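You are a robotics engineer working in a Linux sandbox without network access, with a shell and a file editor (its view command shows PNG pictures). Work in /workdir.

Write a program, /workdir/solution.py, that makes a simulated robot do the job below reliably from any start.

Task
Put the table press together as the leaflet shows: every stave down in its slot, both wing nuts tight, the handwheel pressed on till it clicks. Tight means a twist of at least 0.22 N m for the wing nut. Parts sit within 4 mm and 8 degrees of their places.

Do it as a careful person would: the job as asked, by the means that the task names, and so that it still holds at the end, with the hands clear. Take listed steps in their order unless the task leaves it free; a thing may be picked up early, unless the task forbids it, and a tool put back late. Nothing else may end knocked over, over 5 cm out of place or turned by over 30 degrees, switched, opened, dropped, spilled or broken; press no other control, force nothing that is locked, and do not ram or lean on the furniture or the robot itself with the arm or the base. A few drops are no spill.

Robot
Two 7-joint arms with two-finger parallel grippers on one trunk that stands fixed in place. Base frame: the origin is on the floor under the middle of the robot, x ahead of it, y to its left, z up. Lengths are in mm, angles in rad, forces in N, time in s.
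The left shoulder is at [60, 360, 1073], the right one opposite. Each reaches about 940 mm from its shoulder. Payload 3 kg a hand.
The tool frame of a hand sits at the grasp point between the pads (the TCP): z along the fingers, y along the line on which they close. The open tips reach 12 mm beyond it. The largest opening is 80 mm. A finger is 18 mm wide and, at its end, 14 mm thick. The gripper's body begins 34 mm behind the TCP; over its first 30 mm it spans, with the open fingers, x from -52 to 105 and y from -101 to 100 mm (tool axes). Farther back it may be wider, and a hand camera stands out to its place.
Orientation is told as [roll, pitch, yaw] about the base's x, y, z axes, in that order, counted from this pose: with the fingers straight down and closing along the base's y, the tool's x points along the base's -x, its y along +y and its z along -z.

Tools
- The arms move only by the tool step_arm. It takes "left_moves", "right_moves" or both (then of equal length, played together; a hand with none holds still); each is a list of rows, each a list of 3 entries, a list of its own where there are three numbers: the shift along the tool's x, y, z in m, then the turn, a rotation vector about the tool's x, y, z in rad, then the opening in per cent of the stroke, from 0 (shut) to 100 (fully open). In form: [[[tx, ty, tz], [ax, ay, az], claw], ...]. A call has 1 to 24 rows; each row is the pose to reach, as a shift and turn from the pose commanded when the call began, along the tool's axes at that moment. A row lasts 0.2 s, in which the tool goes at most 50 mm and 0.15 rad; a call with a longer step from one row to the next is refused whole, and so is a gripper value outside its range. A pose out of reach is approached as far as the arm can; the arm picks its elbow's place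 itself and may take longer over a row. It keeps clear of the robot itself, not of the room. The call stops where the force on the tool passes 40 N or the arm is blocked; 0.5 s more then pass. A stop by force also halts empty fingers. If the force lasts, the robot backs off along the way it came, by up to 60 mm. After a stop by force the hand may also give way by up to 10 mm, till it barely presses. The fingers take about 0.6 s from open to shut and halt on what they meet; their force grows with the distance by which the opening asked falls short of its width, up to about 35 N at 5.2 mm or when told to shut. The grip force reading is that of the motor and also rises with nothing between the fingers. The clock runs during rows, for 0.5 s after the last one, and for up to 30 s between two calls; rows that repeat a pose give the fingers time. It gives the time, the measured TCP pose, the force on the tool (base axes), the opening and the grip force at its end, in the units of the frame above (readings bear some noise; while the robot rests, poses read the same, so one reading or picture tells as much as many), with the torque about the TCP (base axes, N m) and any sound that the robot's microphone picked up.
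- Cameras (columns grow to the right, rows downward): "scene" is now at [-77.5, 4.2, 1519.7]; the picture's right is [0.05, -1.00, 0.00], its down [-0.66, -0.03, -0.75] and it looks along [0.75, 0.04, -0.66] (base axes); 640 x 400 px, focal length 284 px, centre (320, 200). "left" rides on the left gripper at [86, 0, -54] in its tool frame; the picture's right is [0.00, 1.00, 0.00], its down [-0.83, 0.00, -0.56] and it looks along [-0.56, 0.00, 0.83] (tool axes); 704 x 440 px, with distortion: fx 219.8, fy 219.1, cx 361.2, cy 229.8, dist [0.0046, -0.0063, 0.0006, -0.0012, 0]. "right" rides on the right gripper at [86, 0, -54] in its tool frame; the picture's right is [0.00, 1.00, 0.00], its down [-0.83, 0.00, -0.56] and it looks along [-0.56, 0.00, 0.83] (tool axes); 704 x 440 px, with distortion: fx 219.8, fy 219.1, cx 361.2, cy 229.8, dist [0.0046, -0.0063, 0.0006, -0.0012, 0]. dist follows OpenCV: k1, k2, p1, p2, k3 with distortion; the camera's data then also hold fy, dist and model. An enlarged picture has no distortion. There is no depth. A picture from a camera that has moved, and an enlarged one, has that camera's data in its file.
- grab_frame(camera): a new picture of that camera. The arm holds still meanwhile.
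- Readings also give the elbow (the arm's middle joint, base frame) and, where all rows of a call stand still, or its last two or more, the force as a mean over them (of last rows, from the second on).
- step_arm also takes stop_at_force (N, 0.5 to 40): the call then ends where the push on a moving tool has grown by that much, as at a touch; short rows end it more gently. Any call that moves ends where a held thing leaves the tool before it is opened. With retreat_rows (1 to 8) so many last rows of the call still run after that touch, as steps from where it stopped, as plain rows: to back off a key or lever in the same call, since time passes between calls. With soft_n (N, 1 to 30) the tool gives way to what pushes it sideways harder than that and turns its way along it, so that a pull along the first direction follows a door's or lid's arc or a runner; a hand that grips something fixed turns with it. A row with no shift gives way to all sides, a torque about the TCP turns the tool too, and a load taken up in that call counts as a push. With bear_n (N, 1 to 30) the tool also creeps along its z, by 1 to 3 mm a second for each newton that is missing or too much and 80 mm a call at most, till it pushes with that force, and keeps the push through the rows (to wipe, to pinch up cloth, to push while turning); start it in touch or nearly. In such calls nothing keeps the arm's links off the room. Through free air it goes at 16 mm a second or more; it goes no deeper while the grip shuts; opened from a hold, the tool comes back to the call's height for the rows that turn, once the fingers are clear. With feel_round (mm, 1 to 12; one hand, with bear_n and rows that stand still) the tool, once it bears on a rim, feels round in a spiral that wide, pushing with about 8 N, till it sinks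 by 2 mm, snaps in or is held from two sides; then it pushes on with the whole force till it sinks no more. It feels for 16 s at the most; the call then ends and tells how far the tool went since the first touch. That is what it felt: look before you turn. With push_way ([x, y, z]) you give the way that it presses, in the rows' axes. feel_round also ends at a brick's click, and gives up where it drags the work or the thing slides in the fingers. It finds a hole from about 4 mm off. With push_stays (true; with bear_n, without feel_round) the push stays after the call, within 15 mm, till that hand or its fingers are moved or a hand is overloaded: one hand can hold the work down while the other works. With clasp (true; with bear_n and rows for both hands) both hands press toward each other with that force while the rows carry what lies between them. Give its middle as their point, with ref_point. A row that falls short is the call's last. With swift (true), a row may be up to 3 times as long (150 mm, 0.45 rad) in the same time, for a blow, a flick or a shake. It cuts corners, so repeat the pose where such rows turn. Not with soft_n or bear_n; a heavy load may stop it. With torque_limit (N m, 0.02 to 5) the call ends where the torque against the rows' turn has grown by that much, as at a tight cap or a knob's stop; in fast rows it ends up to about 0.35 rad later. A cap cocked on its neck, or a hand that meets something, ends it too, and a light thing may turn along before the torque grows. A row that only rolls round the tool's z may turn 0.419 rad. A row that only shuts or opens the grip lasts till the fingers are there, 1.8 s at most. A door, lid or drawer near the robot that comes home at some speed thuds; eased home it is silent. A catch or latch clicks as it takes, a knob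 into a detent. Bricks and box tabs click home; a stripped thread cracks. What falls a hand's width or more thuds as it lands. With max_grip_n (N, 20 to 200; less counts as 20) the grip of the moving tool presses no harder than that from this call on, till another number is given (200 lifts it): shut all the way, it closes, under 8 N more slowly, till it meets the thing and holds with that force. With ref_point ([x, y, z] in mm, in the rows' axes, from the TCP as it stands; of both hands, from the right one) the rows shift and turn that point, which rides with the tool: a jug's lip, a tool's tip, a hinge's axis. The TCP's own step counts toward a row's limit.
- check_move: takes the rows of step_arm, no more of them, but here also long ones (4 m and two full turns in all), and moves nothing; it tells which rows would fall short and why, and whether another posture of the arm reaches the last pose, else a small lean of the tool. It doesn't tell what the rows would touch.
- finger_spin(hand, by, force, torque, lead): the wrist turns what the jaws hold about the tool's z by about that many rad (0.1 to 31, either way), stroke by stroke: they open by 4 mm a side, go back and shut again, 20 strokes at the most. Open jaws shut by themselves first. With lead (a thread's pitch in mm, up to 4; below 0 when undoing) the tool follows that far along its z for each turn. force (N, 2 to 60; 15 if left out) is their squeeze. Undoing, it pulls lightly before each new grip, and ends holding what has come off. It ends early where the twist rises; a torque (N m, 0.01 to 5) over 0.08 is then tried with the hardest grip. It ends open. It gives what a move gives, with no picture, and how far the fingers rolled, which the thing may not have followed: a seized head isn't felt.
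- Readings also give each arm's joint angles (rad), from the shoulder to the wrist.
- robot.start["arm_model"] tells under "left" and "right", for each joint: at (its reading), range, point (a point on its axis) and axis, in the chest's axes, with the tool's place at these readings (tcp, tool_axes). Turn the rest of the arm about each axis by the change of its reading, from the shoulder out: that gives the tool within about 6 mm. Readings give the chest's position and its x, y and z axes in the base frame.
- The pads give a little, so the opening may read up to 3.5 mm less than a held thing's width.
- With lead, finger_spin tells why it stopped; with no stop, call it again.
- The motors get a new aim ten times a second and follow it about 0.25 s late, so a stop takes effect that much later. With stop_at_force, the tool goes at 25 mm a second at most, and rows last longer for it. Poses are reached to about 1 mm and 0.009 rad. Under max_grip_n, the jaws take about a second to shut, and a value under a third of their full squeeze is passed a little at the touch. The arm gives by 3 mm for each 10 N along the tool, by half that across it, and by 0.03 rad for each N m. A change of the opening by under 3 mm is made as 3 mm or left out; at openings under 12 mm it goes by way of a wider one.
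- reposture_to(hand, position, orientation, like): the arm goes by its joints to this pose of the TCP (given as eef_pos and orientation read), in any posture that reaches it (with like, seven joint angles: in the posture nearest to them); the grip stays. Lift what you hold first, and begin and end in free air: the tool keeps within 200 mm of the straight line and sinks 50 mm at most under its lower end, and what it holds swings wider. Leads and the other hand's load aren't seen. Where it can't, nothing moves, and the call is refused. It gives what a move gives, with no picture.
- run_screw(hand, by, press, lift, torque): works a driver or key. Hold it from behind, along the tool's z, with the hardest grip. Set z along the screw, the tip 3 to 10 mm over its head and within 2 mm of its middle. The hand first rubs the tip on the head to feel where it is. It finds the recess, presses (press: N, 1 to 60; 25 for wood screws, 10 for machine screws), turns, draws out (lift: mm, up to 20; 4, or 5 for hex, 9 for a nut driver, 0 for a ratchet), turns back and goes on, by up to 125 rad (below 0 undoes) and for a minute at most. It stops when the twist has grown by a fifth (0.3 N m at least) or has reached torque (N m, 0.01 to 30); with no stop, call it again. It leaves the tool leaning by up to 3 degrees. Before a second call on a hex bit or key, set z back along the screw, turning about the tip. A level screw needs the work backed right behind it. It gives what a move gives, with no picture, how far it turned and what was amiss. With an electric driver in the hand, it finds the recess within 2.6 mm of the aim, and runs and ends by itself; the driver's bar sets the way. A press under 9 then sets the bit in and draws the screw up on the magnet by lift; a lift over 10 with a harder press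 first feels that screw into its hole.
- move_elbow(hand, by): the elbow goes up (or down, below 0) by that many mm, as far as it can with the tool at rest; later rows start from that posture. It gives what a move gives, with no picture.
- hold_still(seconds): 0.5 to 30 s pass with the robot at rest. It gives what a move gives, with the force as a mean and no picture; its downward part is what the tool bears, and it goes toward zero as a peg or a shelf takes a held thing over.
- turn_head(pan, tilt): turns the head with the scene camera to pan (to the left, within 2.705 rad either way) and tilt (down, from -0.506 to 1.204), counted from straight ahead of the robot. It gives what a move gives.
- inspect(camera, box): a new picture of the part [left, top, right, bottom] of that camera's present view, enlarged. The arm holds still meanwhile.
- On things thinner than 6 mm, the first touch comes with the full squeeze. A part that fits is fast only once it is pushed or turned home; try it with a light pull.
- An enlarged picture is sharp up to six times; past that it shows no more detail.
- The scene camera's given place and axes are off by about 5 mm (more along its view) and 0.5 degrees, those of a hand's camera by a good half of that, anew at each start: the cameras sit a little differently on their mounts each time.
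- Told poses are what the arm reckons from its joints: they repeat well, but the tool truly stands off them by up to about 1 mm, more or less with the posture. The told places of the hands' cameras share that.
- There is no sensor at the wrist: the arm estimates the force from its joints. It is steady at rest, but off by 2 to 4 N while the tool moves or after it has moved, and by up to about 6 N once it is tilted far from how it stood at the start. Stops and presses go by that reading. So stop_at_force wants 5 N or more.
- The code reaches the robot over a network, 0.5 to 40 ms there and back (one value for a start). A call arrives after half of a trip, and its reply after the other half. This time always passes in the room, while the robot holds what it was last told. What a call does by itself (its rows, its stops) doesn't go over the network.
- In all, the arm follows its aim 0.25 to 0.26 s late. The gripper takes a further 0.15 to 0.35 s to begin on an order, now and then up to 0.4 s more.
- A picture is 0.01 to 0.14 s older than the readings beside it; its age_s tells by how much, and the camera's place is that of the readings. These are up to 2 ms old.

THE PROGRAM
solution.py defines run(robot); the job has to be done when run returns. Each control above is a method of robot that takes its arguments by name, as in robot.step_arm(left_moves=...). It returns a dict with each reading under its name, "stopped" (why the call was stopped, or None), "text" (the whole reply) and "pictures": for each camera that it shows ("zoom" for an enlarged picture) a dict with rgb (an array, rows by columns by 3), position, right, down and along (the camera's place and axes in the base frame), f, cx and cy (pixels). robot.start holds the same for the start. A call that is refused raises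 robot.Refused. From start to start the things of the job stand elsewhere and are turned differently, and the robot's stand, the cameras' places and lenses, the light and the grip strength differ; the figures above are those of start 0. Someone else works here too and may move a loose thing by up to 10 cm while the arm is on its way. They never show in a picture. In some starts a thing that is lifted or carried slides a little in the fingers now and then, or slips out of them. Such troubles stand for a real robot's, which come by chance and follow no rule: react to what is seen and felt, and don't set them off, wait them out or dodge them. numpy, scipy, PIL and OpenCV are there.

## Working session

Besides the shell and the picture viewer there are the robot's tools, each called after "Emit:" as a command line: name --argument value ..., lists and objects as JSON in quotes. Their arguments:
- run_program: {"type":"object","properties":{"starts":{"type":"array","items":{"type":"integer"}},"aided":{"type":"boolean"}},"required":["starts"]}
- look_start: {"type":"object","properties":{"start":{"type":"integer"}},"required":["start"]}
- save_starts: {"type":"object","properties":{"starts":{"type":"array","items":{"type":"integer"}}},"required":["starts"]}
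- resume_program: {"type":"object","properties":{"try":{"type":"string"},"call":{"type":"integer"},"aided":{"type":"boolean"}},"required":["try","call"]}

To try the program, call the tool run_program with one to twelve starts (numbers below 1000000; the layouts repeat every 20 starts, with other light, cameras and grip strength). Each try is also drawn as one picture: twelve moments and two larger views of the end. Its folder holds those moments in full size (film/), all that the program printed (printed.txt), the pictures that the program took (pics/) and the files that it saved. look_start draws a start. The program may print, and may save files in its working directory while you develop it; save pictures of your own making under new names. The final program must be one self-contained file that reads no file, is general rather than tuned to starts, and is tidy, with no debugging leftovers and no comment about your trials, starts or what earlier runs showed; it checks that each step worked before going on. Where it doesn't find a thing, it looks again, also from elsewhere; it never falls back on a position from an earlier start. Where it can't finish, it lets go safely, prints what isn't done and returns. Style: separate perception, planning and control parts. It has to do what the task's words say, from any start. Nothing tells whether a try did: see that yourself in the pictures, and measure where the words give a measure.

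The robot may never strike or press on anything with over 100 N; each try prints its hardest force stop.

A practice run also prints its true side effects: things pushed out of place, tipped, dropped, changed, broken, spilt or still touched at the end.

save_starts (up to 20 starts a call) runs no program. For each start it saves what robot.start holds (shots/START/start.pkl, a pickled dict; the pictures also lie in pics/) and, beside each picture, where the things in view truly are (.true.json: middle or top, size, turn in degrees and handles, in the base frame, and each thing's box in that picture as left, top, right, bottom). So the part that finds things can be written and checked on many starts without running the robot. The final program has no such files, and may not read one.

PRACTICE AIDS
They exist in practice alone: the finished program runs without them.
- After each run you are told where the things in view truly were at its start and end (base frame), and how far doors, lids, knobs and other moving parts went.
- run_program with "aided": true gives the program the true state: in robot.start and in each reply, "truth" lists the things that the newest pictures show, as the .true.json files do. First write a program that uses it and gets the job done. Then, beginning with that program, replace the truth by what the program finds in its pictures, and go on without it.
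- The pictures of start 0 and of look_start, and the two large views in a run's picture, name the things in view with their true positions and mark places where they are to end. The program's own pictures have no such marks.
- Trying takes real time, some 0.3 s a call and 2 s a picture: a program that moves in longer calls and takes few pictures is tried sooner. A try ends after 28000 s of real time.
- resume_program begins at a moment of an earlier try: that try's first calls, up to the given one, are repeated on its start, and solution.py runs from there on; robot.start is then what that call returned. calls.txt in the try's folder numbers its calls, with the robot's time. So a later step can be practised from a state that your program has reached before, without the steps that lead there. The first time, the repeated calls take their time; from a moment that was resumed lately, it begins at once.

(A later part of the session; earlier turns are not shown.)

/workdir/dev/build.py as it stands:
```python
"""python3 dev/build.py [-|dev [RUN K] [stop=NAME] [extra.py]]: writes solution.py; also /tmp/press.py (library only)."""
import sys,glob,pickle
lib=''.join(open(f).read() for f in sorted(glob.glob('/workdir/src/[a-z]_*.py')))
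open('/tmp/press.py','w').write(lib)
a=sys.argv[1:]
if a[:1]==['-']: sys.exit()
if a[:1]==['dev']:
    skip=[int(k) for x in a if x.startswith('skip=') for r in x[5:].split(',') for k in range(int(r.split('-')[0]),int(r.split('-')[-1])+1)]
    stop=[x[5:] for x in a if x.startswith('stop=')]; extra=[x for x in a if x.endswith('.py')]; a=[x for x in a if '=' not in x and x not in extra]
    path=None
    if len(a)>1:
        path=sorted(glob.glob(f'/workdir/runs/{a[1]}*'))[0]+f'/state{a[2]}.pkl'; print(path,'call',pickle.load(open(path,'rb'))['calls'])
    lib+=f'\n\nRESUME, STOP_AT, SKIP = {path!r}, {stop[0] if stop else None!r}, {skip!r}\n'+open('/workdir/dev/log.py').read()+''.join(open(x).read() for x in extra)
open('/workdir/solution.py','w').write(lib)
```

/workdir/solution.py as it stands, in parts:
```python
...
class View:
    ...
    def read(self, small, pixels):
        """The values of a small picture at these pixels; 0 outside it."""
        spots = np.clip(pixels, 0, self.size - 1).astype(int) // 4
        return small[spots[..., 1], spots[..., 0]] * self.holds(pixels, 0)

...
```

```bash
cd /workdir && cat src/e_job.py
```

```text
# =============================================================================
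# The job: the leaflet's steps, each one checked before the next
# =============================================================================

STRIPS = [((560, 1020), (y - 190, y + 190)) for y in (-380, 0, 380)]
SEEN, SEEN_AFAR = 0.55, 0.42
ATTEMPTS, SETBACKS, MOVES = 5, 8, 90


class Scout:
    """Points the cameras, and keeps the bench up to date with what they show."""

    def __init__(self, body, bench):
        self.body, self.bench, self.things = body, bench, bench.things

    def use(self, side):
        return self.body.use(side, self.things)

    def face(self, side, target, distance, yaw=0, elevation=60):
        """Brings a hand's camera to look at a point from this distance; the angles are in degrees."""
        tool = vantage(Room(self.things), side, target, distance, yaw * DEG, elevation * DEG)
        if tool is None:
            raise Setback(f"the {side} hand can't get a view")
        arm = self.use(side)
        arm.opening = 80.0
        arm.travel(self.things, tool)
        return arm

    def scene_looks(self):
        self.use(None)
        return [(self.body.look(np.array([[x0, (y0 + y1) / 2, TABLE], [x1, (y0 + y1) / 2, TABLE + 140]]), self.things),
                 ((x0, x1), (y0, y1))) for (x0, x1), (y0, y1) in STRIPS]

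    def hand_looks(self):
        looks = []
        for area in STRIPS:
            middle = np.r_[np.mean(area, 1), TABLE]
            arm = self.face("left" if middle[1] > 0 else "right", middle, 430)
            looks.append((arm.look(np.array(list(product(*area, [TABLE]))), self.things), area))
        return looks

    def look_around(self, middle, half, distance):
        """Views of what lies within so many mm of a point: from three sides, and from the scene camera."""
        corners, views = middle + np.array(list(product((-half, half), (-half, half), (0, 30)))), []
        for yaw in (-70, 0, 70):
            side = "left" if middle[1] > 0.5 * distance * math.sin(yaw * DEG) else "right"
            with suppress(Setback):
                views.append(self.face(side, middle, distance, yaw).look(corners, self.things))
        self.use(None)
        return views + [self.body.look(corners, self.things)]

    def locate(self, thing, looks):
        """Searches the whole table for a thing: with the scene camera, then with the hands'."""
        found = find(thing, looks)[0]
        if found.support < SEEN_AFAR and self.things:
            found = find(thing, self.hand_looks())[0]
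        if found.support < SEEN_AFAR:
            raise Setback(f"the {thing.shape.name} isn't to be seen")
        return found.at

    def survey(self):
        """Finds everything on the table, and calibrates the cameras."""
        bench = self.bench
        for arm in self.body.arms.values():
            arm.move(PARKS[arm.side])
        looks = self.scene_looks()
        for shape in (BASE, RACK, BOARD, HOOP, WHEEL, PLATE, HEAD):
            bench.add(shape, self.locate(Thing(shape.joined(STOCK.get(shape, [])), np.eye(4)), looks))
        behind = ((bench.base.place[0] + 130, bench.base.place[0] + 390), (-260, 260))
        view = self.body.look(np.array(list(product(*behind, (TABLE, TABLE + 300)))), self.things)
        found = find(Thing(LEAFLET, np.eye(4)), [(view, behind)])[0]
        if found.support > 0.3:
            bench.add(LEAFLET, found.at)
        marks = [bench.base, *bench.loose()]
        from_afar = [thing.centre for thing in marks]
        for side, way in (("right", -1), ("left", 1)):
            arm, at = self.calibrate(side, way)
            if side == "right":
                for thing in others(self.things, bench.base):
                    thing.at = shifted(thing.at, (at[:3, 3] - bench.base.place) * (1, 1, 0))
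                bench.base.at = level(at, TABLE)
            bench.base.at = bench.base.at @ upright(yaw=yaw_of(inverse(bench.base.at) @ at) / 2)
            arm.adopt(bench.base.place - at[:3, 3])
            self.face(side, bench.base.place + (0, 250 * way, 0), 430)
            for thing in bench.loose():
                if (thing.place - bench.base.place)[1] * way > 0:
                    self.sight(arm, thing, 16)
        self.body.align_scene_camera(from_afar, [thing.centre for thing in marks])

    def calibrate(self, side, way):
        """Measures how a hand's camera sits on its mount; gives the arm, and the base's pose as that arm reckons it."""
        base, views = self.bench.base, []
        corners = carry(base.at, np.array(list(product((-110, 110), (-130, 130), [50]))))
        for yaw, elevation in ((0, 55), (-70 * way, 60), (20 * way, 42)):
            arm = self.face(side, base.place + 50 * UP, 300, yaw, elevation)
            views.append(arm.look(corners, self.things))
        guess = Thing(BASE, base.at, includes=(base,))
        at, arm.mount = calibrate(views, guess, arm.look(Thing(PADS, arm.tool).surroundings(10), []))
        if min(match([view], replace(guess, at=at), (1, 1, 1, 0.005, 0.005, 0.005)).support for view in views) < SEEN:
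            raise Setback("the base can't be measured")
        return arm, at

    def glance(self, arm, thing, span):
        """The best match for a thing within a span of where it is expected."""
        whole = self.bench.whole(thing)
        spin = 0.005 if thing.shape.symmetry == ROUND else 0.55 if thing.shape is WHEEL else 0.1
        view = arm.look(whole.surroundings(span + 8), self.things)
        return match([view], whole, (span, span, 1, 0.005, 0.005, spin), pose(thing.place))

    def sight(self, arm, thing, span):
        """Measures a thing that is within a span of where it is expected; tells if it is."""
        found = self.glance(arm, thing, span)
        if found.support >= SEEN:
            self.bench.put(thing, found.at)
        return found.support >= SEEN

    def free_seats(self, thing):
        """Poses in which a fallen part may have ended up in the press or the rack."""
        seats = [seat for _, seat in self.bench.seats(thing.shape)]
        if thing.shape is NUT:
            seats = [raised(at, THREAD_LENGTH / 2) for seat in seats for at in spun(seat, 12)[:6]]
        rivals = others(self.bench.all(thing.shape), thing)
        return [at for at in seats if all(gap_between(at, other.at) > 12 for other in rivals)]

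    def recover(self, thing, guess, half):
        """Searches round a guessed pose for a part that may lie anyhow, then from nearer; tells if it is found."""
        for span, distance, least in ((half, 340, SEEN_AFAR), (20, 150 + 2 * thing.shape.radius, SEEN)):
            middle = carry(guess, thing.shape.centre)
            middle[2] = min(middle[2], TABLE + 30 if span > 50 else math.inf)
            likely = [at for at in [guess, *self.free_seats(thing)]
                      if np.abs(carry(at, thing.shape.centre) - middle)[:2].max() < span]
            found = find_fallen(thing, self.look_around(middle, span + thing.shape.radius + 10, distance),
                                [(x - span, x + span) for x in middle[:2]], likely)
            if found.support < least:
                return False
            guess = found.at
        self.bench.lodge(thing, guess)
        return True

    def clues(self, thing, looks):
        """Poses round which a fallen part may be, with spans: where it was lost, and whatever looks like it."""
        if any(gap_between(thing.at, seat) < 12 for seat in self.free_seats(thing)):
            yield thing.at, 20
        yield thing.at, 170 if thing.shape is STAVE else 130
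        yield from ((found.at, 45) for found in find(thing, looks)[:2])
        yield from ((found.at, 45) for found in find(thing, self.hand_looks())[:2])

    def take_stock(self, missed=None):
        """Looks the table over, and finds the things again that aren't where they were."""
        looks = self.scene_looks()
        for thing in sorted(self.bench.loose(), key=lambda thing: thing.astray):
            whole = self.bench.whole(thing)
            views = [view for view, area in looks if area[1][0] <= thing.place[1] < area[1][1]]
            if thing.shape in SMALL or thing.shape in GRIPS and (thing.astray or thing.toppled):
                if not any(self.recover(thing, *clue) for clue in self.clues(thing, looks)):
                    raise Setback(f"the {thing.shape.name} is lost")
            elif (thing is missed or thing.astray
                  or match(views, whole, (5, 5, 2, 0.01, 0.01, 0.05)).support < SEEN_AFAR):
                thing.astray = True
                self.bench.put(thing, self.locate(whole, looks))
                thing.astray = False

    def measure_load(self, arm, margin):
        """Sees how the part sits in the fingers; gives the view, and whether the part was clear in it."""
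        load = arm.load
        load.thing.at = arm.tool @ load.grip
        view = arm.look(load.thing.surroundings(margin), self.things)
        found = match_held(view, load.thing, arm.tool)
        if found.support >= SEEN_AFAR:
            load.grip, load.thing.at = inverse(arm.tool) @ found.at, found.at
        return view, found.support >= SEEN_AFAR

    def check_seat(self, arm, thing, seat):
        """Measures a part that was put into a seat; tells how far above that it is."""
        thing.at, thing.holder, thing.astray = pose(seat[:3, 3], level(thing.at)[:3, :3]), None, True
        arm.travel(self.things, backed_off(Room(self.things), arm.side, arm.aim, arm.opening))
        view = arm.look(thing.surroundings(20), self.things)

        def higher(by, spans):
            return match([view], Thing(thing.shape, raised(thing.at, by), includes=(thing,)), spans)

        if thing.shape is NUT:
            found = max((higher(THREAD_LENGTH / 2, (span, span, 7, 0.02, 0.02, 1.6)) for span in (1.2, 3.5)),
                        key=lambda found: min(found.support, 0.8))
        else:
            found = higher(0, (3, 3, 3, 0.04, 0.04, 0.03))
            proud = higher(10, (3, 3, 12, 0.1, 0.1, 0.03)) if found.support < 0.85 else found
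            found = proud if proud.support > found.support + 0.1 else found
        if found.support < SEEN:
            raise Setback(f"the {thing.shape.name} isn't seen in its place")
        self.bench.lodge(thing, found.at)
        return (found.at - seat)[2, 3]


class Job:
    """Puts the parts in, one after the other."""

    def __init__(self, robot):
        self.body, self.bench = Body(robot), Bench()
        self.scout, self.things = Scout(self.body, self.bench), self.bench.things
        self.tight, self.freed = [], None

    def approach(self, transfer):
        """Goes to just above a part, with two looks on the way; tells whether it is where the plan took it to be."""
        arm, thing, before = self.scout.use(transfer.side), transfer.thing, transfer.thing.at
        sought = thing.holder or thing
        above = raised(transfer.start @ transfer.grip.tool, 40)
        arm.opening = transfer.grip.opening
        if sought is self.bench.base:
            arm.travel(self.things, above)
            return True
        arm.travel(self.things, backed_off(Room(others(self.things, thing)), arm.side, above, arm.opening))
        if self.scout.sight(arm, sought, 8) or self.scout.sight(arm, sought, 22):
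            after = shifted(before, thing.place - before[:3, 3]) if thing.shape is WHEEL else thing.at
            if gap_between(before, after) > 3.5 or angle_between(before, after) > 0.05:
                return False
            transfer.start = after @ inverse(before) @ transfer.start
            arm.move(raised(transfer.start @ transfer.grip.tool, 40), pace=SLOW, stop_at_force=14)
            found = self.scout.glance(arm, sought, 3)
            if found.support >= SEEN_AFAR or found.count < 25:
                return True
            arm.rise(30)
        self.scout.take_stock(missed=sought)
        return False

    def take(self, transfer):
        """Grasps a part and lifts it; gives the arm."""
        arm, thing = self.body.arms[transfer.side], transfer.thing
        tool = transfer.start @ transfer.grip.tool
        arm.grasp(thing, tool, transfer.grip)
        thing.holder = None
        arm.move(raised(tool, 20), pace=0.15)
        arm.move(raised(tool, lift_of(thing)), pace=0.6)
        return arm

    def drag(self, transfer):
        """Moves a part along the table: in the fingers, or with their tips."""
        arm, thing = self.body.arms[transfer.side], transfer.thing
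        tool, shift = transfer.start @ transfer.grip.tool, (transfer.goal.at - transfer.start)[:3, 3] * (1, 1, 0)
        if transfer.grip.width:
            arm.grasp(thing, tool, transfer.grip)
            arm.move(shifted(tool, shift), pace=0.2)
            arm.release()
            arm.rise(45)
        else:
            arm.shove(tool, shift)
            thing.at, thing.astray = shifted(thing.at, shift / 2), True
            self.scout.take_stock()

    def hover(self, arm, goals, goal):
        """Carries the load to above a goal, or above a better one if it has slid in the fingers; gives that goal."""
        load = arm.load
        for _ in range(ATTEMPTS):
            if not goal:
                grip = Grip(inverse(load.grip), load.opening, load.width)
                goal = best_goal(Room(others(self.things, load.thing)), arm.side, grip, goals)[0]
            if not goal:
                break
            before = load.grip
            arm.travel(self.things, raised(goal.at, goal.drop) @ inverse(load.grip))
            if not self.scout.measure_load(arm, 22)[1] and goal.holder and load.thing.shape is not STAVE:
                break
            if gap_between(before, load.grip) < 4.5 and angle_between(before, load.grip) < 0.06:
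                arm.move(raised(goal.at, goal.drop) @ inverse(load.grip), pace=0.4)
                return goal
            goal = None
        raise Setback(f"the {load.thing.shape.name} sits badly in the fingers")

    def put_in(self, arm, goals, goal):
        """Puts the load, which hovers over a goal, into the base or the rack; lets go, and looks at it."""
        thing, holder = arm.load.thing, goal.holder
        for attempt, pecks in enumerate(PECKS):
            if attempt:
                arm.rise(goal.drop - goal.entry - 3)
                goal = self.hover(arm, goals, goal)
            arm.move(raised(goal.at, goal.entry + 9) @ inverse(arm.load.grip), pace=0.4)
            aimed = goal.moved(drift_of(holder, self.scout.measure_load(arm, 45)[0]))
            if arm.insert(aimed, pecks):
                break
        else:
            raise Setback(f"the {thing.shape.name} doesn't go in")
        if thing.shape is WHEEL and not arm.press_till_click():
            raise Setback("the handwheel doesn't click")
        nudge, opening = None, None
        if goal.lean:
            nudge, opening, _ = nudge_pose(Room(others(self.things, thing)), arm.side, arm.tool, aimed, 0)
            if nudge is None:
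                raise Setback("there is no room to stand the stave up")
        arm.release(opening)
        thing.at, thing.holder = goal.rest, holder if thing.shape is WHEEL else None
        thing.astray = not thing.holder
        if goal.lean:
            arm.move(nudge, pace=0.08)
        arm.rise(40)
        if thing.astray:
            self.scout.check_seat(arm, thing, goal.rest)
        if not thing.holder:
            raise Setback(f"the {thing.shape.name} isn't down")

    def put_down(self, arm, goals, goal=None):
        """Carries the load to one of the goals, and leaves it there."""
        thing, goal = arm.load.thing, self.hover(arm, goals, goal)
        if goal.holder:
            self.put_in(arm, goals, goal)
        else:
            arm.sink(goal.drop + 25)
            arm.release()
            thing.at = goal.rest
            arm.rise(40)

    def carry_out(self, transfer):
        if not self.approach(transfer):
            return
        if transfer.dragged:
            self.drag(transfer)
        else:
            self.put_down(self.take(transfer), transfer.goals, transfer.goal)

    def bring_on(self, shape, place):
        """Makes one transfer on the way to having a part of this shape at a place of the base."""
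        base = self.bench.base
        parts = sorted(others(self.bench.all(shape), *self.bench.held_by(base)),
                       key=lambda part: gap_between(part.at, base.at))
        urgent = [part for part in parts if part is self.freed] or [part for part in parts if not part.holder]
        transfer = plan_next(self.things, urgent[:1] or parts, goals_for(shape, base, place))
        if not transfer:
            raise Setback(f"no arm can bring the {shape.name} to its place")
        self.freed = transfer.frees or self.freed
        try:
            self.carry_out(transfer)
        except Setback:
            transfer.thing.misses.append((transfer.side, transfer.start @ transfer.grip.tool))
            raise

    def run_down(self, nut, seat, room, height):
        """Cranks a wing nut down its stud from this height; gives the arm."""
        centre = seat[:3, 3] + 10.5 * UP
        posture = plan_posture(room, np.arange(-120, 121, 30) * DEG, lambda lean, yaw: [
            beside_hub(centre, lean, yaw, bearing) for bearing in np.arange(0, 360, 45) * DEG], 0)
        if not posture:
            raise Setback("no hand can go round the wing nut")
        side, lean, yaw = posture
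        poses = [beside_hub(centre + UP * max(height - turns * THREAD_LEAD, 0), lean, yaw,
                            yaw_of(nut.at) + math.pi / 2 - 2 * math.pi * turns)
                 for turns in np.arange(0, THREAD_LENGTH / THREAD_LEAD + 2.5, 1 / 24)]
        arm = self.scout.use(side)
        arm.opening = 0.0
        arm.travel(self.things, raised(poses[0], 35))
        arm.crank(poses)
        return arm

    def twist_home(self, nut, seat, room):
        """One stroke on a wing nut that is down; gives the arm, and whether the nut got tight."""
        def stroke(lean, yaw, step=15):
            return [leaning(seat[:3, 3] + 6 * UP, lean, yaw - k * DEG) for k in range(0, 91, step)]

        posture = plan_posture(room, yaw_of(nut.at) - 15 * DEG + np.array([0, math.pi]), stroke, FORK_OPENING + 5)
        if not posture:
            raise Setback("no hand can twist the wing nut")
        arm, poses = self.scout.use(posture[0]), stroke(*posture[1:], 5)
        arm.opening = FORK_OPENING
        arm.travel(self.things, raised(poses[0], 40))
        return arm, arm.twist(poses, seat[:3, 3])

    def tighten(self, nut, seat):
        """Runs a wing nut down and twists it, till it is seen to be down and felt to be tight."""
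        room, height = Room(others(self.things, nut, *self.bench.all(WASHER))), THREAD_LENGTH
        for _ in range(ATTEMPTS):
            height = self.scout.check_seat(self.run_down(nut, seat, room, height), nut, seat)
            if height < 4:
                arm, tight = self.twist_home(nut, seat, room)
                height = self.scout.check_seat(arm, nut, seat)
                if tight and height < 3:
                    self.tight.append(nut)
                    return
        raise Setback("the wing nut doesn't get tight")

    def open_steps(self):
        """The leaflet's steps that are still to be done."""
        def done(shape, place):
            part = self.bench.all(BASE) and self.bench.seated(shape, place)
            return part and (shape is not NUT or part in self.tight)

        return [step for step in STEPS if not done(*step[1:])]

    def advance(self):
        """Does the next thing for the first step that is open."""
        _, shape, place = self.open_steps()[0]
        nut = self.bench.seated(shape, place)
        if nut:
            self.tighten(nut, self.bench.base.at @ place)
        else:
            self.bring_on(shape, place)

    def free_hands(self):
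        """Takes the hands up out of the work; what one of them holds is put aside."""
        for arm in self.body.arms.values():
            if arm.load and not arm.holding:
                lost = arm.load.thing
                arm.release()
                lost.at, lost.astray = raised(lost.at, TABLE - lost.balls()[:, 2].min()), True
            if not arm.parked:
                arm.rise(45)
            if arm.load:
                self.put_down(arm, righting_goals(self.things, arm.load.thing))

    def persist(self, action, regroup):
        """Does something; after a setback, it frees the hands, regroups and tries again."""
        for attempt in range(SETBACKS):
            try:
                if attempt:
                    self.free_hands()
                    regroup()
                return action()
            except Setback as setback:
                trouble = setback
        raise trouble

    def withdraw(self):
        """Leaves both hands empty and parked; a part that can't be put aside is lowered where it is."""
        with suppress(Setback):
            self.free_hands()
        for arm in self.body.arms.values():
            if arm.load:
                with suppress(Setback):
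                    arm.sink(arm.tool[2, 3] - TABLE)
                arm.release()
                arm.rise(45)
        self.scout.use(None)

    def run(self):
        try:
            self.persist(self.scout.survey, self.things.clear)
            for _ in range(MOVES):
                if self.open_steps():
                    self.persist(self.advance, self.scout.take_stock)
        except Setback as trouble:
            print(f"Stopped, because {trouble}.")
        if self.open_steps():
            print("Not done:", ", ".join(name for name, *_ in self.open_steps()))
        try:
            self.withdraw()
        except Setback as trouble:
            print(f"The hands aren't parked, because {trouble}.")


def run(robot):
    Job(robot).run()
```

```bash
cd /workdir && python3 dev/build.py && rm -rf /tmp/src_043 && cp -r src /tmp/src_043 && wc -l solution.py && grep -nE "print\(|open\(|truth|debug|DROP|pickle|import " solution.py && python3 -c "import ast;ast.parse(open('solution.py').read())" && md5sum solution.py
```

```text
2529 solution.py
6:import math
7:import re
8:from contextlib import suppress
9:from dataclasses import dataclass, field, replace
10:from functools import cached_property, lru_cache, partial
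11:from itertools import product
13:import cv2
14:import numpy as np
15:from scipy.spatial.distance import cdist
16:from scipy.spatial.transform import Rotation
2519:            print(f"Stopped, because {trouble}.")
2521:            print("Not done:", ", ".join(name for name, *_ in self.open_steps()))
2525:            print(f"The hands aren't parked, because {trouble}.")
b8b8f656867c6a9624cb424901218393  solution.py
```

Emit:
run_program --starts '[211,212,213,214,215,216,217,218,219,220]'

```text
start 211: the program ran to its end; ended at 1016 s after 642 calls; force stops 0; side effects: none; picture: runs/043_start211/film.png
truly, at the start (base frame, mm): strainer plate middle [714.0, 440.0, 754.0], turned -125.0 degrees; hoop middle [894.0, 178.0, 755.0], turned -89.0 degrees; press head middle [876.0, -325.0, 797.0], turned 75.0 degrees; stave middle [611.0, 224.0, 798.0], turned -61.0 degrees; stave middle [633.0, 184.0, 798.0], turned -61.0 degrees; stave middle [655.0, 143.0, 798.0], turned -61.0 degrees; stave middle [678.0, 103.0, 798.0], turned -61.0 degrees; stave middle [651.0, 246.0, 798.0], turned -61.0 degrees; stave middle [673.0, 206.0, 798.0], turned -61.0 degrees; stave middle [696.0, 166.0, 798.0], turned -61.0 degrees; stave middle [718.0, 126.0, 798.0], turned -61.0 degrees; stave middle [691.0, 269.0, 798.0], turned -61.0 degrees; stave middle [713.0, 228.0, 798.0], turned -61.0 degrees; stave middle [736.0, 188.0, 798.0], turned -61.0 degrees; stave middle [758.0, 148.0, 798.0], turned -61.0 degrees; washer middle [629.0, -420.0, 762.0], turned -83.0 degrees
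truly, at the end (base frame, mm): strainer plate middle [791.0, -50.0, 797.0], turned -154.0 degrees; hoop middle [789.0, -50.0, 876.0], turned -120.0 degrees; press head middle [790.0, -49.0, 955.0], turned 90.0 degrees; stave middle [790.0, -112.0, 825.0], turned -90.0 degrees; stave middle [821.0, -104.0, 825.0], turned -60.0 degrees; stave middle [821.0, 4.0, 825.0], turned -120.0 degrees; stave middle [844.0, -19.0, 825.0], turned -150.0 degrees; stave middle [759.0, -104.0, 825.0], turned -120.0 degrees; stave middle [790.0, 13.0, 825.0], turned -90.0 degrees; stave middle [844.0, -81.0, 825.0], turned -30.0 degrees; stave middle [853.0, -50.0, 825.0], turned 0.0 degrees; stave middle [736.0, -81.0, 825.0], turned -150.0 degrees; stave middle [736.0, -18.0, 825.0], turned -30.0 degrees; stave middle [759.0, 4.0, 825.0], turned -60.0 degrees; stave middle [727.0, -50.0, 825.0], turned 0.0 degrees; washer middle [790.0, 52.0, 942.0], turned -29.0 degrees

start 212: the program ran to its end; ended at 1226 s after 776 calls; force stops 0; side effects: none; picture: runs/043_start212/film.png
truly, at the start (base frame, mm): strainer plate middle [789.0, 472.0, 754.0], turned 13.0 degrees; hoop middle [853.0, 217.0, 755.0], turned -104.0 degrees; press head middle [969.0, -344.0, 797.0], turned 157.0 degrees; stave middle [608.0, 297.0, 798.0], turned -88.0 degrees; stave middle [609.0, 251.0, 798.0], turned -88.0 degrees; stave middle [611.0, 205.0, 798.0], turned -88.0 degrees; stave middle [613.0, 159.0, 798.0], turned -88.0 degrees; stave middle [654.0, 298.0, 798.0], turned -88.0 degrees; stave middle [655.0, 252.0, 798.0], turned -88.0 degrees; stave middle [657.0, 206.0, 798.0], turned -88.0 degrees; stave middle [659.0, 160.0, 798.0], turned -88.0 degrees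; stave middle [700.0, 300.0, 798.0], turned -88.0 degrees; stave middle [701.0, 254.0, 798.0], turned -88.0 degrees; stave middle [703.0, 208.0, 798.0], turned -88.0 degrees; stave middle [705.0, 162.0, 798.0], turned -88.0 degrees; washer middle [672.0, -349.0, 762.0], turned -121.0 degrees
truly, at the end (base frame, mm): strainer plate middle [789.0, 0.0, 797.0], turned -17.0 degrees; hoop middle [790.0, 0.0, 876.0], turned -119.0 degrees; press head middle [790.0, 0.0, 955.0], turned 90.0 degrees; stave middle [728.0, 0.0, 825.0], turned -180.0 degrees; stave middle [790.0, 63.0, 825.0], turned -90.0 degrees; stave middle [790.0, -63.0, 825.0], turned -90.0 degrees; stave middle [821.0, 54.0, 825.0], turned -121.0 degrees; stave middle [736.0, -31.0, 825.0], turned -150.0 degrees; stave middle [758.0, -54.0, 825.0], turned -120.0 degrees; stave middle [821.0, -54.0, 825.0], turned -60.0 degrees; stave middle [853.0, 0.0, 825.0], turned 180.0 degrees; stave middle [736.0, 31.0, 825.0], turned -30.0 degrees; stave middle [759.0, 54.0, 825.0], turned 120.0 degrees; stave middle [844.0, -31.0, 825.0], turned 150.0 degrees; stave middle [844.0, 31.0, 825.0], turned -150.0 degrees; washer middle [791.0, 102.0, 942.0], turned -30.0 degrees

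start 213: the program ran to its end; ended at 1058 s after 682 calls; force stops 0; side effects: none; picture: runs/043_start213/film.png
truly, at the start (base frame, mm): strainer plate middle [771.0, 420.0, 754.0], turned 23.0 degrees; hoop middle [898.0, 83.0, 755.0], turned -6.0 degrees; press head middle [944.0, -423.0, 797.0], turned 21.0 degrees; stave middle [626.0, 263.0, 798.0], turned -86.0 degrees; stave middle [630.0, 217.0, 798.0], turned -86.0 degrees; stave middle [633.0, 171.0, 798.0], turned -86.0 degrees; stave middle [637.0, 125.0, 798.0], turned -86.0 degrees; stave middle [672.0, 267.0, 798.0], turned -86.0 degrees; stave middle [675.0, 221.0, 798.0], turned -86.0 degrees; stave middle [679.0, 175.0, 798.0], turned -86.0 degrees; stave middle [683.0, 129.0, 798.0], turned -86.0 degrees; stave middle [718.0, 270.0, 798.0], turned -86.0 degrees; stave middle [721.0, 224.0, 798.0], turned -86.0 degrees; stave middle [725.0, 178.0, 798.0], turned -86.0 degrees; stave middle [728.0, 133.0, 798.0], turned -86.0 degrees; washer middle [657.0, -406.0, 762.0], turned -76.0 degrees
truly, at the end (base frame, mm): strainer plate middle [790.0, -51.0, 797.0], turned 8.0 degrees; hoop middle [790.0, -50.0, 876.0], turned 26.0 degrees; press head middle [790.0, -51.0, 955.0], turned 90.0 degrees; stave middle [790.0, 13.0, 825.0], turned -90.0 degrees; stave middle [790.0, -113.0, 825.0], turned -90.0 degrees; stave middle [822.0, 4.0, 825.0], turned -120.0 degrees; stave middle [844.0, -19.0, 825.0], turned -150.0 degrees; stave middle [728.0, -50.0, 825.0], turned -180.0 degrees; stave middle [736.0, -81.0, 825.0], turned -150.0 degrees; stave middle [759.0, 4.0, 825.0], turned -60.0 degrees; stave middle [852.0, -50.0, 825.0], turned 0.0 degrees;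 stave middle [736.0, -18.0, 825.0], turned -30.0 degrees; stave middle [759.0, -104.0, 825.0], turned -120.0 degrees; stave middle [821.0, -104.0, 825.0], turned -60.0 degrees; stave middle [844.0, -81.0, 825.0], turned 150.0 degrees; washer middle [790.0, 51.0, 942.0], turned -30.0 degrees

start 214: the program ran to its end; ended at 1210 s after 753 calls; force stops 0; side effects: none; picture: runs/043_start214/film.png
truly, at the start (base frame, mm): strainer plate middle [727.0, 444.0, 754.0], turned 125.0 degrees; hoop middle [861.0, 224.0, 755.0], turned 89.0 degrees; press head middle [889.0, -207.0, 797.0], turned -75.0 degrees; stave middle [607.0, 323.0, 798.0], turned -88.0 degrees; stave middle [609.0, 278.0, 798.0], turned -88.0 degrees; stave middle [611.0, 232.0, 798.0], turned -88.0 degrees; stave middle [613.0, 186.0, 798.0], turned -88.0 degrees; stave middle [653.0, 325.0, 798.0], turned -88.0 degrees; stave middle [655.0, 279.0, 798.0], turned -88.0 degrees; stave middle [657.0, 233.0, 798.0], turned -88.0 degrees; stave middle [659.0, 187.0, 798.0], turned -88.0 degrees; stave middle [699.0, 327.0, 798.0], turned -88.0 degrees; stave middle [701.0, 281.0, 798.0], turned -88.0 degrees; stave middle [703.0, 235.0, 798.0], turned -88.0 degrees; stave middle [705.0, 189.0, 798.0], turned -88.0 degrees; washer middle [684.0, -289.0, 762.0], turned -87.0 degrees
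truly, at the end (base frame, mm): strainer plate middle [790.0, 0.0, 797.0], turned 95.0 degrees; hoop middle [790.0, 1.0, 876.0], turned 75.0 degrees; press head middle [790.0, -1.0, 955.0], turned -90.0 degrees; stave middle [728.0, 0.0, 825.0], turned -180.0 degrees; stave middle [790.0, 63.0, 825.0], turned -90.0 degrees; stave middle [790.0, -63.0, 825.0], turned -90.0 degrees; stave middle [821.0, 54.0, 825.0], turned -120.0 degrees; stave middle [736.0, -31.0, 825.0], turned -150.0 degrees; stave middle [759.0, -54.0, 825.0], turned -120.0 degrees; stave middle [822.0, -54.0, 825.0], turned -60.0 degrees; stave middle [853.0, 0.0, 825.0], turned -180.0 degrees; stave middle [736.0, 31.0, 825.0], turned -30.0 degrees; stave middle [759.0, 54.0, 825.0], turned 120.0 degrees; stave middle [844.0, -31.0, 825.0], turned 150.0 degrees; stave middle [844.0, 31.0, 825.0], turned -150.0 degrees; washer middle [790.0, 103.0, 942.0], turned -45.0 degrees

start 215: the program ran to its end; ended at 988 s after 641 calls; force stops 0; side effects: none; picture: runs/043_start215/film.png
truly, at the start (base frame, mm): strainer plate middle [688.0, 507.0, 754.0], turned -101.0 degrees; hoop middle [884.0, 303.0, 755.0], turned -124.0 degrees; press head middle [898.0, -148.0, 797.0], turned -95.0 degrees; stave middle [618.0, 393.0, 798.0], turned -94.0 degrees; stave middle [615.0, 348.0, 798.0], turned -94.0 degrees; stave middle [611.0, 302.0, 798.0], turned -94.0 degrees; stave middle [608.0, 256.0, 798.0], turned -94.0 degrees; stave middle [664.0, 390.0, 798.0], turned -94.0 degrees; stave middle [661.0, 344.0, 798.0], turned -94.0 degrees; stave middle [657.0, 298.0, 798.0], turned -94.0 degrees; stave middle [654.0, 253.0, 798.0], turned -94.0 degrees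; stave middle [710.0, 387.0, 798.0], turned -94.0 degrees; stave middle [706.0, 341.0, 798.0], turned -94.0 degrees; stave middle [703.0, 295.0, 798.0], turned -94.0 degrees; stave middle [700.0, 249.0, 798.0], turned -94.0 degrees; washer middle [641.0, -140.0, 762.0], turned -75.0 degrees
truly, at the end (base frame, mm): strainer plate middle [790.0, 100.0, 797.0], turned -101.0 degrees; hoop middle [791.0, 101.0, 876.0], turned -125.0 degrees; press head middle [789.0, 101.0, 955.0], turned -90.0 degrees; stave middle [728.0, 100.0, 825.0], turned -180.0 degrees; stave middle [790.0, 163.0, 825.0], turned -90.0 degrees; stave middle [790.0, 38.0, 825.0], turned -90.0 degrees; stave middle [821.0, 46.0, 825.0], turned -60.0 degrees; stave middle [736.0, 69.0, 825.0], turned -150.0 degrees; stave middle [736.0, 132.0, 825.0], turned -30.0 degrees; stave middle [821.0, 154.0, 825.0], turned -120.0 degrees; stave middle [844.0, 131.0, 825.0], turned -149.0 degrees; stave middle [759.0, 46.0, 825.0], turned 60.0 degrees; stave middle [759.0, 154.0, 825.0], turned 120.0 degrees; stave middle [844.0, 69.0, 825.0], turned 150.0 degrees; stave middle [853.0, 100.0, 825.0], turned 180.0 degrees; washer middle [790.0, 202.0, 942.0], turned -45.0 degrees

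start 216: the program ran to its end; ended at 1068 s after 682 calls; force stops 0; side effects: none; picture: runs/043_start216/film.png
truly, at the start (base frame, mm): strainer plate middle [869.0, 309.0, 754.0], turned -79.0 degrees; hoop middle [866.0, 71.0, 755.0], turned -65.0 degrees; press head middle [970.0, -444.0, 797.0], turned -137.0 degrees; stave middle [596.0, 184.0, 798.0], turned -88.0 degrees; stave middle [598.0, 138.0, 798.0], turned -88.0 degrees; stave middle [599.0, 92.0, 798.0], turned -88.0 degrees; stave middle [601.0, 46.0, 798.0], turned -88.0 degrees; stave middle [642.0, 186.0, 798.0], turned -88.0 degrees; stave middle [644.0, 140.0, 798.0], turned -88.0 degrees; stave middle [645.0, 94.0, 798.0], turned -88.0 degrees; stave middle [647.0, 48.0, 798.0], turned -88.0 degrees; stave middle [688.0, 187.0, 798.0], turned -88.0 degrees; stave middle [690.0, 141.0, 798.0], turned -88.0 degrees; stave middle [691.0, 95.0, 798.0], turned -88.0 degrees; stave middle [693.0, 49.0, 798.0], turned -88.0 degrees; washer middle [692.0, -439.0, 762.0], turned -63.0 degrees
truly, at the end (base frame, mm): strainer plate middle [790.0, -100.0, 797.0], turned -5.0 degrees; hoop middle [790.0, -101.0, 877.0], turned -65.0 degrees; press head middle [790.0, -99.0, 955.0], turned -90.0 degrees; stave middle [736.0, -131.0, 825.0], turned -150.0 degrees; stave middle [790.0, -38.0, 825.0], turned -90.0 degrees; stave middle [790.0, -162.0, 825.0], turned -90.0 degrees; stave middle [821.0, -46.0, 825.0], turned -120.0 degrees; stave middle [736.0, -69.0, 825.0], turned -30.0 degrees; stave middle [758.0, -154.0, 825.0], turned -120.0 degrees; stave middle [822.0, -154.0, 825.0], turned -60.0 degrees; stave middle [844.0, -68.0, 825.0], turned -150.0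 degrees; stave middle [727.0, -100.0, 825.0], turned -180.0 degrees; stave middle [759.0, -46.0, 825.0], turned -60.0 degrees; stave middle [844.0, -131.0, 825.0], turned 150.0 degrees; stave middle [853.0, -100.0, 825.0], turned 0.0 degrees; washer middle [791.0, 2.0, 942.0], turned -15.0 degrees

start 217: the program ran to its end; ended at 1135 s after 732 calls; force stops 0; side effects: none; picture: runs/043_start217/film.png
truly, at the start (base frame, mm): strainer plate middle [829.0, 489.0, 754.0], turned -111.0 degrees; hoop middle [915.0, 284.0, 755.0], turned -94.0 degrees; press head middle [899.0, -8.0, 797.0], turned 93.0 degrees; stave middle [596.0, 404.0, 798.0], turned -77.0 degrees; stave middle [607.0, 359.0, 798.0], turned -77.0 degrees; stave middle [618.0, 314.0, 798.0], turned -77.0 degrees; stave middle [628.0, 269.0, 798.0], turned -77.0 degrees; stave middle [641.0, 414.0, 798.0], turned -77.0 degrees; stave middle [652.0, 370.0, 798.0], turned -77.0 degrees; stave middle [663.0, 325.0, 798.0], turned -77.0 degrees; stave middle [673.0, 280.0, 798.0], turned -77.0 degrees; stave middle [686.0, 425.0, 798.0], turned -77.0 degrees; stave middle [697.0, 380.0, 798.0], turned -77.0 degrees; stave middle [707.0, 335.0, 798.0], turned -77.0 degrees; stave middle [718.0, 291.0, 798.0], turned -77.0 degrees; washer middle [629.0, -313.0, 762.0], turned -91.0 degrees
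truly, at the end (base frame, mm): strainer plate middle [790.0, 50.0, 797.0], turned -141.0 degrees; hoop middle [790.0, 50.0, 876.0], turned -51.0 degrees; press head middle [790.0, 50.0, 955.0], turned 90.0 degrees; stave middle [728.0, 50.0, 825.0], turned 180.0 degrees; stave middle [790.0, 113.0, 825.0], turned -90.0 degrees; stave middle [790.0, -12.0, 825.0], turned -90.0 degrees; stave middle [844.0, 19.0, 825.0], turned -30.0 degrees; stave middle [737.0, 19.0, 825.0], turned -150.0 degrees; stave middle [759.0, -4.0, 825.0], turned -120.0 degrees; stave middle [822.0, -4.0, 825.0], turned -60.0 degrees; stave middle [844.0, 81.0, 825.0], turned -150.0 degrees; stave middle [736.0, 82.0, 825.0], turned -30.0 degrees; stave middle [759.0, 105.0, 825.0], turned -60.0 degrees; stave middle [821.0, 104.0, 825.0], turned -120.0 degrees; stave middle [853.0, 50.0, 825.0], turned 0.0 degrees; washer middle [790.0, 152.0, 942.0], turned -110.0 degrees

start 218: the program ran to its end; ended at 1134 s after 715 calls; force stops 0; side effects: none; picture: runs/043_start218/film.png
truly, at the start (base frame, mm): strainer plate middle [784.0, 384.0, 754.0], turned -87.0 degrees; hoop middle [885.0, 118.0, 755.0], turned 76.0 degrees; press head middle [970.0, -453.0, 797.0], turned -1.0 degrees; stave middle [632.0, 229.0, 798.0], turned -81.0 degrees; stave middle [639.0, 184.0, 798.0], turned -81.0 degrees; stave middle [646.0, 138.0, 798.0], turned -81.0 degrees; stave middle [653.0, 93.0, 798.0], turned -81.0 degrees; stave middle [677.0, 236.0, 798.0], turned -81.0 degrees; stave middle [684.0, 190.0, 798.0], turned -81.0 degrees; stave middle [691.0, 145.0, 798.0], turned -81.0 degrees; stave middle [698.0, 99.0, 798.0], turned -81.0 degrees; stave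 middle [723.0, 243.0, 798.0], turned -81.0 degrees; stave middle [730.0, 197.0, 798.0], turned -81.0 degrees; stave middle [737.0, 152.0, 798.0], turned -81.0 degrees; stave middle [744.0, 106.0, 798.0], turned -81.0 degrees; washer middle [711.0, -315.0, 762.0], turned -119.0 degrees
truly, at the end (base frame, mm): strainer plate middle [790.0, -101.0, 797.0], turned -88.0 degrees; hoop middle [790.0, -99.0, 877.0], turned 62.0 degrees; press head middle [791.0, -101.0, 955.0], turned 90.0 degrees; stave middle [790.0, -38.0, 825.0], turned -90.0 degrees; stave middle [790.0, -163.0, 825.0], turned -90.0 degrees; stave middle [821.0, -154.0, 825.0], turned -60.0 degrees; stave middle [844.0, -68.0, 825.0], turned -150.0 degrees; stave middle [735.0, -69.0, 825.0], turned -30.0 degrees; stave middle [759.0, -154.0, 825.0], turned -120.0 degrees; stave middle [822.0, -46.0, 825.0], turned -120.0 degrees; stave middle [853.0, -100.0, 825.0], turned 0.0 degrees; stave middle [728.0, -100.0, 825.0], turned 180.0 degrees; stave middle [736.0, -131.0, 825.0], turned -150.0 degrees; stave middle [758.0, -46.0, 825.0], turned -60.0 degrees; stave middle [844.0, -131.0, 825.0], turned 149.0 degrees; washer middle [790.0, 2.0, 942.0], turned -105.0 degrees

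start 219: the program ran to its end; ended at 1086 s after 703 calls; force stops 0; side effects: none; picture: runs/043_start219/film.png
truly, at the start (base frame, mm): strainer plate middle [844.0, 335.0, 754.0], turned -179.0 degrees; hoop middle [842.0, 107.0, 755.0], turned -95.0 degrees; press head middle [859.0, -337.0, 797.0], turned 101.0 degrees; stave middle [626.0, 235.0, 798.0], turned -102.0 degrees; stave middle [616.0, 190.0, 798.0], turned -102.0 degrees; stave middle [606.0, 145.0, 798.0], turned -102.0 degrees; stave middle [597.0, 100.0, 798.0], turned -102.0 degrees; stave middle [671.0, 226.0, 798.0], turned -102.0 degrees; stave middle [661.0, 181.0, 798.0], turned -102.0 degrees; stave middle [651.0, 136.0, 798.0], turned -102.0 degrees; stave middle [642.0, 91.0, 798.0], turned -102.0 degrees; stave middle [716.0, 216.0, 798.0], turned -102.0 degrees; stave middle [706.0, 171.0, 798.0], turned -102.0 degrees; stave middle [696.0, 126.0, 798.0], turned -102.0 degrees; stave middle [687.0, 81.0, 798.0], turned -102.0 degrees; washer middle [635.0, -455.0, 762.0], turned -60.0 degrees
truly, at the end (base frame, mm): strainer plate middle [791.0, -100.0, 797.0], turned -102.0 degrees; hoop middle [790.0, -99.0, 876.0], turned -111.0 degrees; press head middle [789.0, -100.0, 955.0], turned 90.0 degrees; stave middle [735.0, -69.0, 825.0], turned -30.0 degrees; stave middle [790.0, -38.0, 825.0], turned -90.0 degrees; stave middle [790.0, -163.0, 825.0], turned -90.0 degrees; stave middle [821.0, -154.0, 825.0], turned -60.0 degrees; stave middle [727.0, -100.0, 825.0], turned 180.0 degrees; stave middle [759.0, -154.0, 825.0], turned -120.0 degrees; stave middle [821.0, -46.0, 825.0], turned 60.0 degrees; stave middle [844.0, -69.0, 825.0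], turned -150.0 degrees; stave middle [736.0, -131.0, 825.0], turned -150.0 degrees; stave middle [758.0, -46.0, 825.0], turned 120.0 degrees; stave middle [844.0, -131.0, 825.0], turned 150.0 degrees; stave middle [853.0, -100.0, 825.0], turned 0.0 degrees; washer middle [791.0, 2.0, 942.0], turned -15.0 degrees

start 220: the program ran to its end; ended at 1097 s after 710 calls; force stops 0; side effects: none; picture: runs/043_start220/film.png
truly, at the start (base frame, mm): strainer plate middle [911.0, 445.0, 754.0], turned 148.0 degrees; hoop middle [866.0, 246.0, 755.0], turned 92.0 degrees; press head middle [886.0, -135.0, 797.0], turned -103.0 degrees; stave middle [628.0, 414.0, 798.0], turned -85.0 degrees; stave middle [632.0, 368.0, 798.0], turned -85.0 degrees; stave middle [637.0, 322.0, 798.0], turned -85.0 degrees; stave middle [641.0, 276.0, 798.0], turned -85.0 degrees; stave middle [674.0, 418.0, 798.0], turned -85.0 degrees; stave middle [678.0, 372.0, 798.0], turned -85.0 degrees; stave middle [682.0, 326.0, 798.0], turned -85.0 degrees; stave middle [687.0, 281.0, 798.0], turned -85.0 degrees; stave middle [719.0, 422.0, 798.0], turned -85.0 degrees; stave middle [724.0, 377.0, 798.0], turned -85.0 degrees; stave middle [728.0, 331.0, 798.0], turned -85.0 degrees; stave middle [733.0, 285.0, 798.0], turned -85.0 degrees; washer middle [644.0, -273.0, 762.0], turned -77.0 degrees
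truly, at the end (base frame, mm): strainer plate middle [790.0, 51.0, 797.0], turned -107.0 degrees; hoop middle [790.0, 51.0, 877.0], turned 93.0 degrees; press head middle [790.0, 51.0, 955.0], turned -90.0 degrees; stave middle [728.0, 50.0, 825.0], turned -180.0 degrees; stave middle [790.0, 112.0, 825.0], turned -90.0 degrees; stave middle [790.0, -12.0, 825.0], turned -90.0 degrees; stave middle [844.0, 19.0, 825.0], turned 150.0 degrees; stave middle [735.0, 19.0, 825.0], turned -150.0 degrees; stave middle [736.0, 82.0, 825.0], turned -30.0 degrees; stave middle [821.0, -4.0, 825.0], turned -60.0 degrees; stave middle [844.0, 81.0, 825.0], turned -149.0 degrees; stave middle [758.0, -4.0, 825.0], turned 60.0 degrees; stave middle [758.0, 104.0, 825.0], turned 120.0 degrees; stave middle [822.0, 104.0, 825.0], turned -120.0 degrees; stave middle [853.0, 50.0, 825.0], turned 0.0 degrees; washer middle [790.0, 152.0, 942.0], turned -135.0 degrees
```

```bash
cd /workdir && for s in 211 212 213 214 215 216 217 218 219 220; do echo "== $s: printed=[$(cat runs/043_start$s/printed.txt)]"; done; ls runs/043_start211 runs/043_start211/film; tail -30 runs/043_start211/calls.txt | cut -c1-260
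```

```text
== 211: printed=[]
== 212: printed=[]
== 213: printed=[]
== 214: printed=[]
== 215: printed=[]
== 216: printed=[]
== 217: printed=[]
== 218: printed=[]
== 219: printed=[]
== 220: printed=[]
runs/043_start211:
calls.txt
film
film.png
pics
printed.txt
solution.py

runs/043_start211/film:
00_0s.png
01_58s.png
02_82s.png
03_124s.png
04_156s.png
05_222s.png
06_280s.png
07_439s.png
08_541s.png
09_747s.png
10_877s.png
11_1016s.png
613 979.9 s step_arm
614 981.0 s step_arm
615 981.9 s step_arm
616 982.8 s step_arm
617 983.2 s check_move
618 984.1 s step_arm
619 984.1 s inspect
620 987.7 s step_arm
621 987.7 s inspect
622 990.4 s step_arm
623 991.5 s step_arm
624 992.6 s step_arm
625 993.3 s step_arm
626 993.4 s check_move
627 996.2 s step_arm
628 996.2 s inspect
629 997.8 s step_arm
630 998.7 s step_arm
631 998.7 s inspect
632 1000.5 s step_arm
633 1001.5 s step_arm
634 1004.5 s step_arm
635 1007.5 s step_arm
636 1009.0 s step_arm
637 1009.9 s step_arm
638 1010.8 s step_arm
639 1011.8 s step_arm
640 1012.7 s step_arm
641 1012.7 s check_move
642 1016.4 s step_arm
```

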